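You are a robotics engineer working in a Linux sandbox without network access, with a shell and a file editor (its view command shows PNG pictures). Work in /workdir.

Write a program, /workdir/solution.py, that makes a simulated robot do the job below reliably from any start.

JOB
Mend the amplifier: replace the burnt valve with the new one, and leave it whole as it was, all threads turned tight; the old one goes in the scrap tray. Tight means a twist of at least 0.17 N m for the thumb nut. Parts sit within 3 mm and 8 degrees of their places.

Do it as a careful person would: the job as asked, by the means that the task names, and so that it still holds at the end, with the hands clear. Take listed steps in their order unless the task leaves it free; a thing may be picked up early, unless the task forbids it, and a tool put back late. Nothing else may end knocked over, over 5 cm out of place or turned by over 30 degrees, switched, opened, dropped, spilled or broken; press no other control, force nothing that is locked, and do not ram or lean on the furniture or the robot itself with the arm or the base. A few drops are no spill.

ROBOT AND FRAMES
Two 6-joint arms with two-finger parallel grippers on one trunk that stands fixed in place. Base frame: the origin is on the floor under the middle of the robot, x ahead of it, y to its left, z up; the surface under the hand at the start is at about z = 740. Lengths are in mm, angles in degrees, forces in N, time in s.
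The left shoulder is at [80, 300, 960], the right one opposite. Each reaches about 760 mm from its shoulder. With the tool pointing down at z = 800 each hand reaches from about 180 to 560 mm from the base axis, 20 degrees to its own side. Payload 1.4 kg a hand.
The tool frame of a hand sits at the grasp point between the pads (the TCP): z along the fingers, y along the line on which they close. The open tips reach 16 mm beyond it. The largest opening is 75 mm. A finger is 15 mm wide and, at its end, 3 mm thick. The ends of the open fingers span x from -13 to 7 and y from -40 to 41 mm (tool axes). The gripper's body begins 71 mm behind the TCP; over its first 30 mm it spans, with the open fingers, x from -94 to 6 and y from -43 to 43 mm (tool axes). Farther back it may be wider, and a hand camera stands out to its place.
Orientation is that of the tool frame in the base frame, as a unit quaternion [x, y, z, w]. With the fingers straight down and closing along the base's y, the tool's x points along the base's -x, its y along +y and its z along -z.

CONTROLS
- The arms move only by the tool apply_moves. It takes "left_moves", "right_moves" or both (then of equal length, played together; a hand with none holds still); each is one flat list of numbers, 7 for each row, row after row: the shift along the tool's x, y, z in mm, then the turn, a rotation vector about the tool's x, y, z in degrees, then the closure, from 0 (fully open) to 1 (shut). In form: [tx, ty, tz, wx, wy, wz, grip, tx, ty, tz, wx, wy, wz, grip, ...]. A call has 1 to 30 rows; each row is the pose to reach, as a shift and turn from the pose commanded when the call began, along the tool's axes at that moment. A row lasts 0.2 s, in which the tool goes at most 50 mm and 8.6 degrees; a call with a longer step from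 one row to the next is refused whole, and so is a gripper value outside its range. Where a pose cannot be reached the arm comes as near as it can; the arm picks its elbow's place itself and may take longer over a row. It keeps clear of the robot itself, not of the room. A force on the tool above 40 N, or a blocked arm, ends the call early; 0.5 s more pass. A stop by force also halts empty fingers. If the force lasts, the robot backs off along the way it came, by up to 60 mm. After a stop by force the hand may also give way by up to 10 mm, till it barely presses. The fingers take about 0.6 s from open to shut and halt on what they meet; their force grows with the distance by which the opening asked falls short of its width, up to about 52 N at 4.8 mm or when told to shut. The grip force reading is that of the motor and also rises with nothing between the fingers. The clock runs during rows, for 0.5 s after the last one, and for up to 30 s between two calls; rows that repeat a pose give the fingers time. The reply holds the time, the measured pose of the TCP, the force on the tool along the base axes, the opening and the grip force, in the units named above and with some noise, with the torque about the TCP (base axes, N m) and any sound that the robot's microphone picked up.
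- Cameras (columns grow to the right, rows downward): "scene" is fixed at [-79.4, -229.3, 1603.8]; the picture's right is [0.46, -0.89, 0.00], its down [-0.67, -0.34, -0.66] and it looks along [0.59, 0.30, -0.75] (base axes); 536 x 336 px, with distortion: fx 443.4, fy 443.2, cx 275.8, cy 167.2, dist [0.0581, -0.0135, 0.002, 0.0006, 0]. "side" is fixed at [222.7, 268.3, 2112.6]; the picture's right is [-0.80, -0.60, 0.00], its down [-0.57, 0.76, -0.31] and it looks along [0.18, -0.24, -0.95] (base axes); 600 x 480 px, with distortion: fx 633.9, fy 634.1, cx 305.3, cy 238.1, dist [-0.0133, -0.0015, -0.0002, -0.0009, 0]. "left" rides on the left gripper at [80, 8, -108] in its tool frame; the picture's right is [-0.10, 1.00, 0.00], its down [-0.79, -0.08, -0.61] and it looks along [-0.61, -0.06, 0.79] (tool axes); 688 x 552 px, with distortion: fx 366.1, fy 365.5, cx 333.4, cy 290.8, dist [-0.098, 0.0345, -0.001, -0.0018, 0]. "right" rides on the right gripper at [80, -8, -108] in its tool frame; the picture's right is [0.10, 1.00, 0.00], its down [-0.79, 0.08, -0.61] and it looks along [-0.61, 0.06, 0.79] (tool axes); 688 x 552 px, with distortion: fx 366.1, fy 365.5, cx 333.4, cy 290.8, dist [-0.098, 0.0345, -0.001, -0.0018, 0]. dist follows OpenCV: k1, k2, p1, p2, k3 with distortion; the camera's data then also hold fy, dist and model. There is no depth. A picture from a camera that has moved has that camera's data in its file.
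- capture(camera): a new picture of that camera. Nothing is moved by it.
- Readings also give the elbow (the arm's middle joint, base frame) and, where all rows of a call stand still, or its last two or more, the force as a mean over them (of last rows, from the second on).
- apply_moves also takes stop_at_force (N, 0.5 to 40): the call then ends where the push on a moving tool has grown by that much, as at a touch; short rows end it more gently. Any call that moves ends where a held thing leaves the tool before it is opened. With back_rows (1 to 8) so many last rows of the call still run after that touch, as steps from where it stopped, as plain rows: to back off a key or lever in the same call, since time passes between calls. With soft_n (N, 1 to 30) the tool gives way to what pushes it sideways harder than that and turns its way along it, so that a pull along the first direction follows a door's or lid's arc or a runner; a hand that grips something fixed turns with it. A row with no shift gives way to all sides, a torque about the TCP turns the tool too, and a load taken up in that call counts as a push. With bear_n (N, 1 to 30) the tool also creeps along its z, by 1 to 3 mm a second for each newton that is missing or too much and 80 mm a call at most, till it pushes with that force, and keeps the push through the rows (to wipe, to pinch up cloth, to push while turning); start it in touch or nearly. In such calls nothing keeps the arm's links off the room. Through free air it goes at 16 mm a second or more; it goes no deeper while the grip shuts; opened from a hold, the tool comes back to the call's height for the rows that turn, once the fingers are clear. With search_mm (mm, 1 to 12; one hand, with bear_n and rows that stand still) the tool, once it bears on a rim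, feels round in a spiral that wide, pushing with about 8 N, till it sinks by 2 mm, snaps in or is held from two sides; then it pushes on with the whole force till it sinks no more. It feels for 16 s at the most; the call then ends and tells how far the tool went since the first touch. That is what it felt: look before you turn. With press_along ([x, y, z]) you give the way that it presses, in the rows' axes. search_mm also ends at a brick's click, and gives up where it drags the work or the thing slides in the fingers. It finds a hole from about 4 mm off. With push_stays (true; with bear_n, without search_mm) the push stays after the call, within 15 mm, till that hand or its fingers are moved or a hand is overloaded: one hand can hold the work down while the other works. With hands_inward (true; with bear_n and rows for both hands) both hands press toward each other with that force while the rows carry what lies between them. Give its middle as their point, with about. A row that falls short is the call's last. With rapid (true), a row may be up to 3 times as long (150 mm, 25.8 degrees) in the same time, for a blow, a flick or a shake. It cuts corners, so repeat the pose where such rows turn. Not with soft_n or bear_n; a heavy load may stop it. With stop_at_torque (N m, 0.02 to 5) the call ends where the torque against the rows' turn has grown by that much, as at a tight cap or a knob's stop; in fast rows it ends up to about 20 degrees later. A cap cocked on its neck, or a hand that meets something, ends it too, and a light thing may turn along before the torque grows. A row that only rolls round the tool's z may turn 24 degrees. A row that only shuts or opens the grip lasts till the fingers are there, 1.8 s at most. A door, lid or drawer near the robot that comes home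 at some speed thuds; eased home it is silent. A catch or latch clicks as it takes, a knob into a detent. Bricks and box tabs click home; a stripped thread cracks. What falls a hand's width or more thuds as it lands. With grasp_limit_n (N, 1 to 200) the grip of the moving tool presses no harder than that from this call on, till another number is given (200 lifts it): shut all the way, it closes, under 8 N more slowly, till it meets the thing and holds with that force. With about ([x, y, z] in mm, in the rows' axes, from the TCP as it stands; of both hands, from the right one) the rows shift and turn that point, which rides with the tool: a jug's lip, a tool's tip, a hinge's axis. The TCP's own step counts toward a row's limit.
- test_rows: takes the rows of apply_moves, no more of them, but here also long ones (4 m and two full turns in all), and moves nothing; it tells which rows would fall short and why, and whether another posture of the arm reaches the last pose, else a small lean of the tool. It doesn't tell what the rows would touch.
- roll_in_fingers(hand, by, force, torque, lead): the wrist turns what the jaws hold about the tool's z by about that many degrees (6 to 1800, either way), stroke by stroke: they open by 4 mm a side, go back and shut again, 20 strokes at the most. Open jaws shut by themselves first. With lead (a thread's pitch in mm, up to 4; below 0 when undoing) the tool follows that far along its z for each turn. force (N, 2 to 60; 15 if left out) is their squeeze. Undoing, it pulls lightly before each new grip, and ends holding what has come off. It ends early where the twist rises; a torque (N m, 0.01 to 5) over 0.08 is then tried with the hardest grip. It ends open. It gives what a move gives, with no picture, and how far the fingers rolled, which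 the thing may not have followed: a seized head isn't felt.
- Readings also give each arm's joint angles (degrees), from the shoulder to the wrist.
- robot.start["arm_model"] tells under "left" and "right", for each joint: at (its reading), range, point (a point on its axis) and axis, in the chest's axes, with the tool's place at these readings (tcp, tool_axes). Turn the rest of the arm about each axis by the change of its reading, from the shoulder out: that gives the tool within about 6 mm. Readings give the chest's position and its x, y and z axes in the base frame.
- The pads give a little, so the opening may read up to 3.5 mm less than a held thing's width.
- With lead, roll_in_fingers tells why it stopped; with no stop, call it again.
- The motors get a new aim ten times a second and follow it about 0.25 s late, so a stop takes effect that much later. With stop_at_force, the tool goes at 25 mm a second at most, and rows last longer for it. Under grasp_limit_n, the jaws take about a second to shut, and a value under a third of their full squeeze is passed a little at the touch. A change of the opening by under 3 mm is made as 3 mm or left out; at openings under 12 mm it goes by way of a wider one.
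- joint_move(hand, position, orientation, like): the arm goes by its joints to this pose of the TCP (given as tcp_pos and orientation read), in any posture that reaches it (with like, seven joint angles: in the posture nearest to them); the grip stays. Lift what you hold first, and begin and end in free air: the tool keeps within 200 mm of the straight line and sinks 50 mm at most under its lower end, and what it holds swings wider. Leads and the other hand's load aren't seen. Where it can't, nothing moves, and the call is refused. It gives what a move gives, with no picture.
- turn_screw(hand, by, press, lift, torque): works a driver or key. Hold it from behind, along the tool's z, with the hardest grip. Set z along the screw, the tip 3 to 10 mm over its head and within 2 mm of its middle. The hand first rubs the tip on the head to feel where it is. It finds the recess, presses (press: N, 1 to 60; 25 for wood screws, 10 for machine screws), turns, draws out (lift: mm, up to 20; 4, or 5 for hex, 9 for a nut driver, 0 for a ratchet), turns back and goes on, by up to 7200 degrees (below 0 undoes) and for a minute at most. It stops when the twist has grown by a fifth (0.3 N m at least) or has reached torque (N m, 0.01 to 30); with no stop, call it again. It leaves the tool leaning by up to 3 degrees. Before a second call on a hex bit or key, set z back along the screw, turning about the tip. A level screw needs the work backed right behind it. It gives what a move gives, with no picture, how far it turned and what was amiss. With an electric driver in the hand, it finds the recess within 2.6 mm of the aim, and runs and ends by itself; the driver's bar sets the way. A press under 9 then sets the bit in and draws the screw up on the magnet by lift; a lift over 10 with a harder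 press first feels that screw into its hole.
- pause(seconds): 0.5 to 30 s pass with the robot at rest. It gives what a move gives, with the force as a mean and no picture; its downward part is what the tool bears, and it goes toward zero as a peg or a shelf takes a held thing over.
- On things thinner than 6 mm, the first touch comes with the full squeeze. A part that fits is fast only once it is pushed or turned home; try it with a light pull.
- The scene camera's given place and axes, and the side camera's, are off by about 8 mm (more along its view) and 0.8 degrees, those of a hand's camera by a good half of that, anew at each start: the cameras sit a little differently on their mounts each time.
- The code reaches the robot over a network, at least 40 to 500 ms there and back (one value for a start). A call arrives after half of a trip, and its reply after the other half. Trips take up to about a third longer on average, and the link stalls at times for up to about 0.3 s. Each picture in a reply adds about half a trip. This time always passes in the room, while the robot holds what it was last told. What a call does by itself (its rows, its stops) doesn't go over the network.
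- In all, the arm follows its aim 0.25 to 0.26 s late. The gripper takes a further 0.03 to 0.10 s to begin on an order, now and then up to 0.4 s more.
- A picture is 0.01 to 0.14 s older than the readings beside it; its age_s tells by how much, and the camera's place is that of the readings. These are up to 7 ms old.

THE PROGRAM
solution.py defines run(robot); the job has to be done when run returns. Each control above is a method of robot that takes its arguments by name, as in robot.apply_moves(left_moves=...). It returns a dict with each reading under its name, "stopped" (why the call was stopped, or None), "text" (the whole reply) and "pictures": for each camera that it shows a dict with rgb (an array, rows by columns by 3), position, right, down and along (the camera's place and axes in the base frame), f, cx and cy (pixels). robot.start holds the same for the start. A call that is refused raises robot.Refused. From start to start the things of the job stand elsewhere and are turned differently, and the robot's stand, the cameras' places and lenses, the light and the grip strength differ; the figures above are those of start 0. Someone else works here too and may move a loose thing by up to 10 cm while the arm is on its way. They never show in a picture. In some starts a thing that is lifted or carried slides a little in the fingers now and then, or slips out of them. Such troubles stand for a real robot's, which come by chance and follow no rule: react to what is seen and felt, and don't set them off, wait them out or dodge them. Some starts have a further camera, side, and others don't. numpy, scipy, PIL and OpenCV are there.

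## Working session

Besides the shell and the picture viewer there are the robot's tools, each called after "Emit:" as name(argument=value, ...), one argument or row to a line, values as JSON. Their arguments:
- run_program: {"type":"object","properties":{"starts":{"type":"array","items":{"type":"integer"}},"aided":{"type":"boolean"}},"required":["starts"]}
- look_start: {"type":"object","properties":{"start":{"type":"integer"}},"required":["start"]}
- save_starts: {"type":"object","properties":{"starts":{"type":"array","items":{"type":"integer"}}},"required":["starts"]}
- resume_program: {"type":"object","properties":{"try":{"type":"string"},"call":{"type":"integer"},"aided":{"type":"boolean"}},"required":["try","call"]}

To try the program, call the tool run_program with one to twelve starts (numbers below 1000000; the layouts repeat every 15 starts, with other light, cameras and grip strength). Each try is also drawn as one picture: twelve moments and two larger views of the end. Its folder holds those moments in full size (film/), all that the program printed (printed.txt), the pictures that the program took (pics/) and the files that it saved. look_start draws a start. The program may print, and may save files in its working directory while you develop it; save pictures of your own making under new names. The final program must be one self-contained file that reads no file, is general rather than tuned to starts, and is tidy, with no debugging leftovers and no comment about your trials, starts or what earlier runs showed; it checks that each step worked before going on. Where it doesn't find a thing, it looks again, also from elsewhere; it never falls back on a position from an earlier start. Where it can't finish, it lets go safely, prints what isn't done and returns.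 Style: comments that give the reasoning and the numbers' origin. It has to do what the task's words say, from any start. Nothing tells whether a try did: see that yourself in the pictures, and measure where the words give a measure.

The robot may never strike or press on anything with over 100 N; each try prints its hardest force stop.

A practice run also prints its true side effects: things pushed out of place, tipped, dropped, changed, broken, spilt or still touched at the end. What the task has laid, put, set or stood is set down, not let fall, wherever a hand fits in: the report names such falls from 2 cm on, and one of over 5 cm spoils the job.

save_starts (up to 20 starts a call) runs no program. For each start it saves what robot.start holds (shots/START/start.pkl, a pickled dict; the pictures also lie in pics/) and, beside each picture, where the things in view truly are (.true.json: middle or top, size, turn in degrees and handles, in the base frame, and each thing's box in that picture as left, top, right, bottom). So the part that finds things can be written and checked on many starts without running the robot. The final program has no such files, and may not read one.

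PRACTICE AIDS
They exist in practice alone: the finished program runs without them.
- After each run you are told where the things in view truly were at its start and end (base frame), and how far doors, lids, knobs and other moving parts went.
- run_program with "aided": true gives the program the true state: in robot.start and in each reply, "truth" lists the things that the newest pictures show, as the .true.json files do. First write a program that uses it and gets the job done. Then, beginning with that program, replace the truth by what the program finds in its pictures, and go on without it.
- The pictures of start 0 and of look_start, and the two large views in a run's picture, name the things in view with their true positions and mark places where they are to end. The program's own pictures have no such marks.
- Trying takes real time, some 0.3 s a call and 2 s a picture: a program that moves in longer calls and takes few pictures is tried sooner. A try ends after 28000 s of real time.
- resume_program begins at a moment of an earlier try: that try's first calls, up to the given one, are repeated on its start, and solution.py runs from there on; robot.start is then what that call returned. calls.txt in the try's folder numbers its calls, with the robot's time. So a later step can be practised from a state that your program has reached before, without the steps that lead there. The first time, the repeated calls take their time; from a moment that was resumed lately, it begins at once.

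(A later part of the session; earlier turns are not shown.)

```bash
cd /workdir; wc -l src/*.py; cat src/10_geometry.py
```

```text
   181 src/10_geometry.py
   313 src/20_vision.py
   362 src/30_arm.py
   149 src/40_parts.py
   698 src/50_job.py
   214 src/52_fallen.py
   251 src/55_valves.py
   292 src/60_nuts.py
   104 src/80_steps.py
     6 src/90_run.py
  2570 total
"""Replace the amplifier's burnt valve.  Lengths in mm, angles in degrees, forces in N."""
import itertools
from contextlib import suppress
from functools import partial

import cv2
import numpy as np
from numpy.linalg import inv, norm
from scipy.spatial.transform import Rotation

TABLE = 740.0
UP = np.array([0.0, 0.0, 1.0])


class Trouble(Exception):
    """A step did not work out; missing is a thing that wasn't where it should be."""

    def __init__(self, what, missing=None):
        super().__init__(what)
        self.missing = missing


class NoView(Trouble):
    """The camera can't be brought to see a place."""


# ---------------------------------------------------------------- frames

def rot(x=0.0, y=0.0, z=0.0):
    """Rotation matrix of a rotation vector."""
    return cv2.Rodrigues(np.radians([float(x), float(y), float(z)]))[0]


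def rotvec(R):
    return Rotation.from_matrix(R[..., :3, :3]).as_rotvec(degrees=True)


def frame(p=(0, 0, 0), R=None):
    T = np.eye(4)
    T[:3, 3] = p
    if R is not None:
        T[:3, :3] = R
    return T


def placed(x, y, yaw, z=0.0):
    return frame((x, y, z), rot(z=yaw))


def apply(T, points):
    return np.asarray(points, float) @ T[:3, :3].T + T[:3, 3]


def unit(v):
    return v / np.maximum(norm(v, axis=-1, keepdims=True), 1e-9)


def wrap(angle):
    return (angle + 180) % 360 - 180


def bearing(v):
    return float(np.degrees(np.arctan2(v[1], v[0])))


def heading(angle):
    return np.array([np.cos(np.radians(angle)), np.sin(np.radians(angle)), 0.0])


def between(a, b):
    """Angle between two directions."""
    return float(np.degrees(np.arccos(np.clip(unit(a) @ unit(b), -1, 1))))


def motion(x, pivot=np.zeros(3)):
    """Rigid motion: a turn by x[3:] about the pivot, then a shift by x[:3]."""
    R = rot(*x[3:])
    return frame(pivot - R @ pivot + x[:3], R)


def motion_of(M, pivot):
    return np.r_[apply(M, pivot) - pivot, rotvec(M)]


def raised(T, dz):
    return frame(dz * UP) @ T


def blend(T0, T1, count):
    """Poses on the straight way from T0 to T1, without T0."""
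    turn = rotvec(T1 @ inv(T0))
    return [frame(T0[:3, 3] + s * (T1[:3, 3] - T0[:3, 3]), rot(*(s * turn)) @ T0[:3, :3])
            for s in np.arange(1, count + 1) / count]


def attitude(yaw, pitch, lean=0.0):
    """Tool axes.  With all three zero the fingers point down and the camera is behind them (-x);
    pitch swings the fingers forward about their closing line, lean swings them sideways."""
    return rot(z=yaw) @ rot(x=lean) @ rot(y=-pitch) @ np.diag([-1.0, 1.0, -1.0])


def tool_at(place, R, point=(0, 0, 0)):
    """The tool's pose that brings the given point of it to a place."""
    return frame(place - R @ point, R)


# ---------------------------------------------------------------- kinematics
# The chain of robot.start["arm_model"] with the upper arm upright and the forearm level, both arms
# counted the same way round: base yaw, shoulder, elbow, wrist pitch, wrist yaw, roll.

SIDE = {"left": 1, "right": -1}
LINKS = np.array([[0, 0, 0], [20, 0, 0], [0, 0, 264], [245, 0, 60], [74, 0, 0], [0, 0, 0]], float)
AXES = (2, 1, 1, 1, 2, 0)
FLANGE = frame((166.3, 0, -44), rot(y=90))
LOW = np.array([-148, -88, -88, -88, -88, -118.0])
HIGH = np.array([148, 118, 85, 88, 88, 118.0])


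def shoulder(hand):
    return np.array([60.0, 300.0 * SIDE[hand], 960.0])


def chain(hand, q):
    """Frames of the six joints and the tool, for one or many sets of joint angles."""
    q = np.radians(q)
    T = np.broadcast_to(frame(shoulder(hand)), q.shape[:-1] + (4, 4))
    frames = []
    for j, axis in enumerate(AXES):
        step = np.array(np.broadcast_to(frame(LINKS[j]), T.shape))
        a, b = (axis + 1) % 3, (axis + 2) % 3
        step[..., a, a] = step[..., b, b] = np.cos(q[..., j])
        step[..., b, a] = np.sin(q[..., j])
        step[..., a, b] = -step[..., b, a]
        T = T @ step
        frames.append(T)
    return np.stack(frames + [T @ FLANGE], -3)


def forward(hand, q):
    return chain(hand, q)[..., 6, :, :]


def inverse(hand, T):
    """Elbow-up joint angles of one or many tool poses; NaN beyond the arm's length."""
    F = np.asarray(T) @ inv(FLANGE)
    wrist = F[..., :3, 3] - shoulder(hand)
    yaw = np.arctan2(wrist[..., 1], wrist[..., 0])
    out = np.stack([np.cos(yaw), np.sin(yaw), 0 * yaw], -1)
    across = np.stack([-np.sin(yaw), np.cos(yaw), 0 * yaw], -1)
    along = F[..., :3, 0]
    swing = np.arcsin(np.clip((along * across).sum(-1), -1, 1))
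    dip = (np.arctan2(-along[..., 2], (along * out).sum(-1)) + np.pi / 2) % (2 * np.pi) - np.pi / 2
    r = (wrist * out).sum(-1) - LINKS[1, 0] - LINKS[4, 0] * np.cos(dip)
    h = wrist[..., 2] + LINKS[4, 0] * np.sin(dip)
    a, b, d = norm(LINKS[2]), norm(LINKS[3]), np.hypot(r, h)
    with np.errstate(invalid="ignore"):
        upper = np.pi / 2 - np.arctan2(h, r) - np.arccos((a * a + d * d - b * b) / (2 * a * d))
        elbow = np.arcsin((a * a + b * b - d * d) / (2 * a * b)) + np.arctan2(LINKS[3, 2], LINKS[3, 0])
    normal = out * np.sin(dip)[..., None] + UP * np.cos(dip)[..., None]
    roll = np.arctan2((F[..., :3, 1] * normal).sum(-1), (F[..., :3, 2] * normal).sum(-1))
    return np.degrees(np.stack([yaw, upper, elbow, dip - upper - elbow, swing, roll], -1))


def slack(q):
    """Degrees left to the nearest joint limit.  The elbow is straight at -76 degrees; from -62 on
    small corrections of the tool would need large ones of the joints, so that counts as a limit."""
    left = np.minimum(np.minimum(q - LOW, HIGH - q).min(-1), q[..., 2] + 62)
    return np.nan_to_num(left, nan=-99.0)


def strain(q):
    """0 to 1 as the arm stretches out.  The hand truly lies up to 15 mm beyond where it is read, so
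    from an elbow of -42 degrees on the arm may be at its end unawares, and then falls short."""
    return np.clip(np.nan_to_num(-42 - q[..., 2]) / 15, 0, 1)


def tool_slopes(hand, q, point=(0, 0, 0)):
    """Columns: shift of a point of the tool and the tool's turn, for one degree of each joint."""
    F = chain(hand, q)
    axes = F[np.arange(6), :3, AXES]
    return np.c_[np.radians(np.cross(axes, apply(F[6], point) - F[:6, :3, 3])), axes].T
```

```bash
cd /workdir; cat src/20_vision.py
```

```text
# ---------------------------------------------------------------- edge fitting
# Things are modelled as boxes and cylinders.  Their visible edges are projected into a picture and
# moved till they lie on colour steps of the expected kind.

# Typical RGB of each material's top and side faces; only the ratios between them are used.
COLOURS = {
    "table": ((160, 108, 62), (160, 108, 62)), "red": ((100, 48, 48), (85, 42, 32)),
    "dark": ((60, 56, 54), (44, 36, 32)), "cream": ((165, 145, 110), (165, 145, 110)),
    "brass": ((160, 122, 45), (105, 68, 20)), "steel": ((170, 160, 150), (110, 95, 85)),
    "slot": ((28, 20, 18), (28, 20, 18)), "white": ((190, 180, 165), (150, 135, 120)),
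    "ply": ((190, 150, 90), (125, 90, 45)), "hole": ((100, 70, 35), (100, 70, 35)),
    "glass": ((110, 92, 76), (110, 92, 76)),
    "black": ((45, 41, 39), (45, 41, 39)), "bore": ((60, 40, 12), (60, 40, 12)),
    "milk": ((170, 160, 145), (170, 160, 145)),
}


def features(rgb):
    """Log brightness, red over green, green over blue: their steps don't depend on light or cast."""
    r, g, b = np.moveaxis(np.log(np.asarray(rgb, np.float32) + 12), -1, 0)
    return np.stack([0.3 * (r + g), 1.6 * (r - g), 1.2 * (g - b)], -1)


def face_steps():
    """The step of the features across an edge between any two faces.  Cameras blur hue more than
    brightness, so only half of the change in hue shows at the edge itself."""
    faces = np.reshape(list(COLOURS.values()), (-1, 3)).astype(float)
    middle, change = (faces[:, None] + faces) / 2, faces[:, None] - faces
    light = change @ (0.3, 0.59, 0.11)
    change = light[..., None] + 0.5 * (change - light[..., None])
    return 5 * (features(middle + change / 10) - features(middle - change / 10))


FACE_STEPS = face_steps()
FACE_INDEX = {name: 2 * i for i, name in enumerate(COLOURS)}


class View:
    """A picture with its camera; pose is the camera's frame (right, down, along)."""

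    def __init__(self, picture):
        self.rgb = picture["rgb"]
        self.height, self.width = self.rgb.shape[:2]
        self.K = np.array([[picture["f"], 0, picture["cx"]],
                           [0, picture.get("fy", picture["f"]), picture["cy"]], [0, 0, 1]])
        self.dist = np.array(picture.get("dist", np.zeros(5)), float)
        u, _, v = np.linalg.svd(np.c_[picture["right"], picture["down"], picture["along"]])
        self.pose = frame(picture["position"], u @ v)
        self.hidden = np.zeros((self.height, self.width), np.uint8)
        self.smooth = cv2.GaussianBlur(self.rgb.astype(np.float32), (0, 0), 0.7)
        self.features = features(self.smooth)
        self.slopes = {}

    @property
    def eye(self):
        return self.pose[:3, 3]

    def project(self, points):
        c = apply(inv(self.pose), points)
        x, y = np.moveaxis(c[..., :2] / np.maximum(c[..., 2:], 1e-3), -1, 0)
        k1, k2, p1, p2, k3 = self.dist
        r = np.minimum(x * x + y * y, 2.2)    # the lens polynomial only holds inside the picture
        g = 1 + r * (k1 + r * (k2 + r * k3))
        u = x * g + 2 * p1 * x * y + p2 * (r + 2 * x * x)
        v = y * g + p1 * (r + 2 * y * y) + 2 * p2 * x * y
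        return np.stack([self.K[0, 0] * u + self.K[0, 2], self.K[1, 1] * v + self.K[1, 2]], -1)

    def rays(self, pixels):
        n = cv2.undistortPointsIter(np.reshape(pixels, (-1, 1, 2)).astype(float), self.K, self.dist,
                                    None, None, (cv2.TERM_CRITERIA_COUNT, 20, 0)).reshape(-1, 2)
        return unit(np.c_[n, np.ones(len(n))] @ self.pose[:3, :3].T)

    def at_height(self, pixels, z):
        d = self.rays(pixels)
        return self.eye + d * ((z - self.eye[2]) / np.minimum(d[:, 2:], -1e-3))

    def sample(self, image, pixels, outside=0):
        p = np.atleast_3d(pixels).astype(np.float32) if pixels.ndim == 3 else pixels[None].astype(np.float32)
        how = cv2.INTER_NEAREST if image.dtype == np.uint8 else cv2.INTER_LINEAR
        got = cv2.remap(image, p[..., 0], p[..., 1], how, borderValue=outside)
        return got if pixels.ndim == 3 else got[0]

    def shows(self, pixels):
        """Which pixels are inside the picture and not covered by the hand."""
        return self.sample(self.hidden, pixels, 1) == 0

    def slope_table(self, blur):
        """Direction of the colour gradient at each pixel, blurred and flattened, with an empty border."""
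        if not self.slopes:
            soft = cv2.GaussianBlur(self.features, (0, 0), 1.0)
            g = np.concatenate([cv2.Sobel(soft, cv2.CV_32F, 1, 0), cv2.Sobel(soft, cv2.CV_32F, 0, 1)], 2) / 8
            g /= np.sqrt((g * g).sum(2, keepdims=True) + 0.035 ** 2)    # wood grain stays below 0.035
            g[self.hidden > 0] = 0
            self.slopes[0] = g
        if blur not in self.slopes:
            soft = cv2.GaussianBlur(self.slopes[0], (0, 0), blur)
            self.slopes[blur] = np.pad(soft, ((1, 1), (1, 1), (0, 0))).reshape(-1, 6)
        return self.slopes[blur]

    def edge_score(self, pixels, expected, blur):
        """How well each set of pixels lies on gradients like the expected ones."""
        u, v = np.moveaxis(np.clip(pixels + 1.5, 0, (self.width + 1, self.height + 1)).astype(np.int32), -1, 0)
        return np.einsum("zpk,pk->z", self.slope_table(blur).take(v * (self.width + 2) + u, 0), expected)


class Body:
    """A rigid thing.  Solids are (material, box) with box = (x0, x1, y0, y1, z0, z1) or (material,
    cylinder) with cylinder = (x, y, radius, z0, z1).  Material None only hides what lies behind."""

    def __init__(self, solids, pose=None, step=3.0):
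        self.solids, self.step = solids, step
        self.pose = np.eye(4) if pose is None else pose
        parts = [part for k, (material, size) in enumerate(solids) if material for part in self.rims(k, size)]
        self.fixed_edges = parts

    def rims(self, k, size):
        if len(size) == 5:
            x, y, r, z0, z1 = size
            a = np.linspace(0, 2 * np.pi, max(10, int(9 * r / self.step)), endpoint=False)
            for z in (z0, z1) if z1 - z0 > 1 else (z1,):
                yield k, np.c_[x + r * np.cos(a), y + r * np.sin(a), z + 0 * a], np.c_[-np.sin(a), np.cos(a), 0 * a]
            return
        spans = np.reshape(size, (3, 2))
        faces = [s if s[1] - s[0] > 1 else s[1:] for s in spans]
        for a, (lo, hi) in enumerate(spans):
            if hi - lo > 5:
                t = np.linspace(lo + 2.5, hi - 2.5, max(1, int((hi - lo - 2) / self.step)))
                for u in faces[(a + 1) % 3]:
                    for v in faces[(a + 2) % 3]:
                        yield k, np.roll(np.c_[t, u + 0 * t, v + 0 * t], a, 1), np.tile(np.eye(3)[a], (len(t), 1))

    def edges(self, eye):
        """Points, directions, solids and radii of curvature of all edges, with the cylinders'
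        outlines as seen from the eye."""
        ex, ey, _ = apply(inv(self.pose), eye)
        parts = [(*part, 0) for part in self.fixed_edges]
        for k, (material, size) in enumerate(self.solids):
            if material and len(size) == 5 and size[4] - size[3] > 4:
                x, y, r, z0, z1 = size
                z = np.arange(z0 + 1.5, z1 - 1, 0.7 * self.step)
                half = np.degrees(np.arccos(r / max(np.hypot(ex - x, ey - y), r)))
                for angle in bearing((ex - x, ey - y)) + np.array([-half, half]):
                    parts.append((k, (x, y, 0) + r * heading(angle) + z[:, None] * UP, np.tile(UP, (len(z), 1)), r))
        solid, points, directions, radius = zip(*parts)
        counts = [len(p) for p in points]
        return (apply(self.pose, np.vstack(points)), np.vstack(directions) @ self.pose[:3, :3].T,
                np.repeat(solid, counts), np.repeat(radius, counts))

    def intercept(self, eye, rays, depth, face):
        """Shorten depth, and note the face, where a ray meets this body first."""
        o, d = apply(inv(self.pose), eye), rays @ self.pose[:3, :3]
        d = np.where(np.abs(d) < 1e-9, 1e-9, d)
        for material, size in self.solids:
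            if len(size) == 6:
                t = np.sort((np.reshape(size, (3, 2)) - o[:, None]) / d[:, :, None], 2)
                enter, leave, cap = t[:, :, 0].max(1), t[:, :, 1].min(1), t[:, 2, 0]
            else:
                c = o[:2] - size[:2]
                a, b = (d[:, :2] ** 2).sum(1), d[:, :2] @ c
                root = np.sqrt(np.maximum(b * b - a * (c @ c - size[2] ** 2), 0))
                cap, end = np.sort((np.array(size[3:]) - o[2]) / d[:, 2:], 1).T
                enter, leave = np.maximum((-b - root) / a, cap), np.minimum((-b + root) / a, end)
            hit = (enter < leave) & (enter > 0) & (enter < depth)
            depth[hit] = enter[hit]
            face[hit] = FACE_INDEX[material] + (cap < enter)[hit] if material else -1


def cast(bodies, eye, rays):
    """Distance to, and face index of, what each ray meets first; the table if nothing else."""
    depth = np.where(rays[:, 2] < -0.02, (TABLE - eye[2]) / np.minimum(rays[:, 2], -0.02), 5000.0)
    face = np.zeros(len(rays), int)
    for body in bodies:
        body.intercept(eye, rays, depth, face)
    return depth, face


class Outline:
    """The visible edge points of some bodies, with the normal and the colour step of each.
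    aloft: what lies behind them need not be the table, it may as well be pale or dark."""

    def __init__(self, view, bodies, others=(), border=0, aloft=False):
        found = [body.edges(view.eye) for body in bodies]
        points, tangents, solid, radius = (np.concatenate(part) for part in zip(*found))
        body = np.concatenate([np.full(len(part[0]), i) for i, part in enumerate(found)])
        rays, distance = unit(points - view.eye), norm(points - view.eye, axis=1)
        across = np.cross(rays, tangents)
        aside = unit(across) * 1.5 / view.K[0, 0]
        (t1, f1), (t2, f2) = (cast([*bodies, *others], view.eye, unit(rays + s * aside)) for s in (1, -1))
        step = FACE_STEPS[f1, f2]
        pixels = view.project(points)
        # A ray that passes just inside a round outline meets the surface well before that outline.
        inside = 1.5 * distance / view.K[0, 0]
        nearer = 1.5 + 3 * inside + np.sqrt(2 * radius * inside) / np.maximum(norm(across, axis=1), 0.25)
        keep = ((np.abs(np.minimum(t1, t2) - distance) < nearer)
                & (f1 >= 0) & (f2 >= 0) & (norm(step, axis=1) > 0.05) & (norm(across, axis=1) > 0.25)
                & (rays @ view.pose[:3, 2] > 0.4) & (pixels > 3 - border).all(1)
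                & (pixels < np.array([view.width, view.height]) - 4 + border).all(1))
        self.points, self.steps, pixels = points[keep], unit(step[keep]), pixels[keep]
        self.body, self.solid = body[keep], solid[keep]
        self.rivals = []
        for face in (FACE_INDEX["white"], FACE_INDEX["black"]) if aloft else ():
            rival = FACE_STEPS[np.where(f1, f1, face), np.where(f2, f2, face)][keep]
            self.rivals.append(unit(rival) * (norm(rival, axis=1, keepdims=True) > 0.2))
        along = unit(view.project(self.points + 0.2 * tangents[keep]) - pixels)
        self.normals = along[:, ::-1] * (-1, 1)
        side = view.project(self.points + 0.2 * unit(across[keep])) - pixels
        self.normals *= np.sign((side * self.normals).sum(1))[:, None]

    def gradients(self):
        return (self.normals[:, :, None] * self.steps[:, None, :]).reshape(-1, 6).astype(np.float32)


def pixel_jacobian(view, points, pivot):
    here = view.project(points)
    return np.stack([view.project(apply(motion(d, pivot), points)) - here for d in 0.02 * np.eye(6)], -1) / 0.02


def rough_guesses(view, outline, spread, pivot):
    """The few best of some thousand random motions, narrowed down on ever sharper gradients."""
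    rng = np.random.default_rng(0)
    some = rng.permutation(len(outline.points))[:260]
    pixels, expected = view.project(outline.points[some]), outline.gradients()[some]
    J = pixel_jacobian(view, outline.points[some], pivot) @ spread
    across = np.einsum("pi,pik->pk", outline.normals[some], J)
    metric = across.T @ across / len(across)    # z @ metric @ z: mean square shift of the edges in pixels
    size = spread.shape[1]
    guesses = rng.normal(size=(2400, size)) * rng.choice([0.5, 1, 1, 1], (2400, 1))
    for blur, reach, keep in ((4, 4, 40), (4, 2.5, 30), (2, 1.5, 20), (2, 1, 12), (1, 0.6, 4)):
        moved = pixels + (guesses @ J.reshape(-1, size).T).reshape(len(guesses), -1, 2)
        ranked = guesses[np.argsort(-view.edge_score(moved, expected, blur))[:600]]
        best = []
        while len(ranked) and len(best) < keep:
            best.append(ranked[0])
            d = ranked - ranked[0]
            ranked = ranked[((d @ metric) * d).sum(1) > max(1.3 * reach, 2.5) ** 2]
        jitter = np.linalg.cholesky(inv(metric / reach ** 2 + 4 * np.eye(size)))
        guesses = np.vstack([best, np.repeat(best, 35, 0) + rng.normal(size=(35 * len(best), size)) @ jitter.T])
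    return best


def edge_candidates(view, pixels, outline, reach):
    """Along each normal: where the picture's edges lie (pixels) and how like the expected step they are."""
    t = np.arange(-reach - 1, reach + 1.01, 0.5)
    line = pixels[:, None] + t[None, :, None] * outline.normals[:, None]
    along = 1.2 * (outline.normals[:, ::-1] * (-1, 1))[:, None]
    colour, plain = (sum(view.sample(image, line + s * along) for s in (-1, 0, 1)) / 3
                     for image in (view.features, view.smooth))
    seen = view.shows(line).all(1) & view.shows(line[:, [0, -1]] + 2 * along).all(1)
    step = (colour[:, 2:] - colour[:, :-2])[:, 1:-1]
    size = norm(step, axis=2) + 1e-6
    cosine = np.einsum("ptk,rpk->rpt", step, [outline.steps, *outline.rivals]).max(0) / size
    likeness = np.clip(cosine, 0, 1) ** 2 * np.minimum(size / 0.06, 1)
    # The place comes from the plain values, as the logarithm would pull it to the dark side.
    slope = norm(plain[:, 2:] - plain[:, :-2], axis=2)
    a, b, c = slope[:, :-2], slope[:, 1:-1], slope[:, 2:]
    peak = (b > a) & (b >= c) & (size > 0.018) & seen[:, None]
    place = t[2:-2] + 0.25 * peak * (a - c) / np.minimum(a - 2 * b + c, -1e-6)
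    return place, peak * likeness * np.sqrt(b / (b.max(1, keepdims=True) + 1e-6)), seen


class Fit:
    """Robust least squares for the motion spread @ z (z of unit variance) of an outline."""

    # Edges are found to half a pixel, but some eight neighbouring points share each error.
    VARIANCE = 0.5 ** 2 * 8

    def __init__(self, view, outline, spread, pivot, z, reaches):
        rows = np.arange(len(outline.points))
        for reach in reaches:
            points = apply(motion(spread @ z, pivot), outline.points)
            place, likeness, self.seen = edge_candidates(view, view.project(points), outline, reach)
            full = np.einsum("pi,pik->pk", outline.normals, pixel_jacobian(view, points, pivot))
            J, dz = full @ spread, np.zeros(len(z))
            for width in np.maximum(reach * np.array([0.5, 0.35, 0.25, 0.2, 0.2]), 0.6):
                weights = likeness / (1 + ((place - (J @ dz)[:, None]) / width) ** 2) ** 2
                pick = weights.argmax(1)
                self.weights, target = weights[rows, pick], place[rows, pick]
                A = J.T * self.weights / self.VARIANCE
                dz = np.linalg.solve(A @ J + np.eye(len(z)), A @ target - z)
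            z = z + dz
        self.z, self.outline, self.residuals = z, outline, target - J @ dz
        self.information = (full.T * self.weights) @ full / self.VARIANCE
        self.motion = motion(spread @ z, pivot)
        moved = view.project(apply(self.motion, outline.points)) - view.project(outline.points)
        self.shift = float(np.sqrt(np.mean((moved * outline.normals).sum(1) ** 2)))    # of the edges, in pixels
        self.support = float(self.weights.sum())
        self.quality = self.support / max(int(self.seen.sum()), 12)


def fit(view, bodies, spread, pivot, others=(), aloft=False):
    """The motion that lays the bodies on the picture, or None if they are out of view.
    spread: six deviations (shift, turn about the pivot) or a root of their covariance."""
    spread = np.diag(spread) if np.ndim(spread) == 1 else spread
    spread, pivot = spread[:, spread.any(0)].astype(float), np.array(pivot, float)
    outline = Outline(view, bodies, others, 30, aloft)
    if len(outline.points) < 8:
        return None
    guesses = rough_guesses(view, outline, spread, pivot) + [np.zeros(spread.shape[1])]
    best = max((Fit(view, outline, spread, pivot, z, (5, 2.5)) for z in guesses),
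               key=lambda f: f.support - 0.5 * f.z @ f.z)
    # What is visible, and where cylinders have their outline, has changed with the motion.
    before = [body.pose for body in bodies]
    for body in bodies:
        body.pose = best.motion @ body.pose
    outline = Outline(view, bodies, others, 0, aloft)
    for body, pose in zip(bodies, before):
        body.pose = pose
    if len(outline.points) < 8:
        return None
    outline.points = apply(inv(best.motion), outline.points)
    return Fit(view, outline, spread, pivot, best.z, (3, 2))
```

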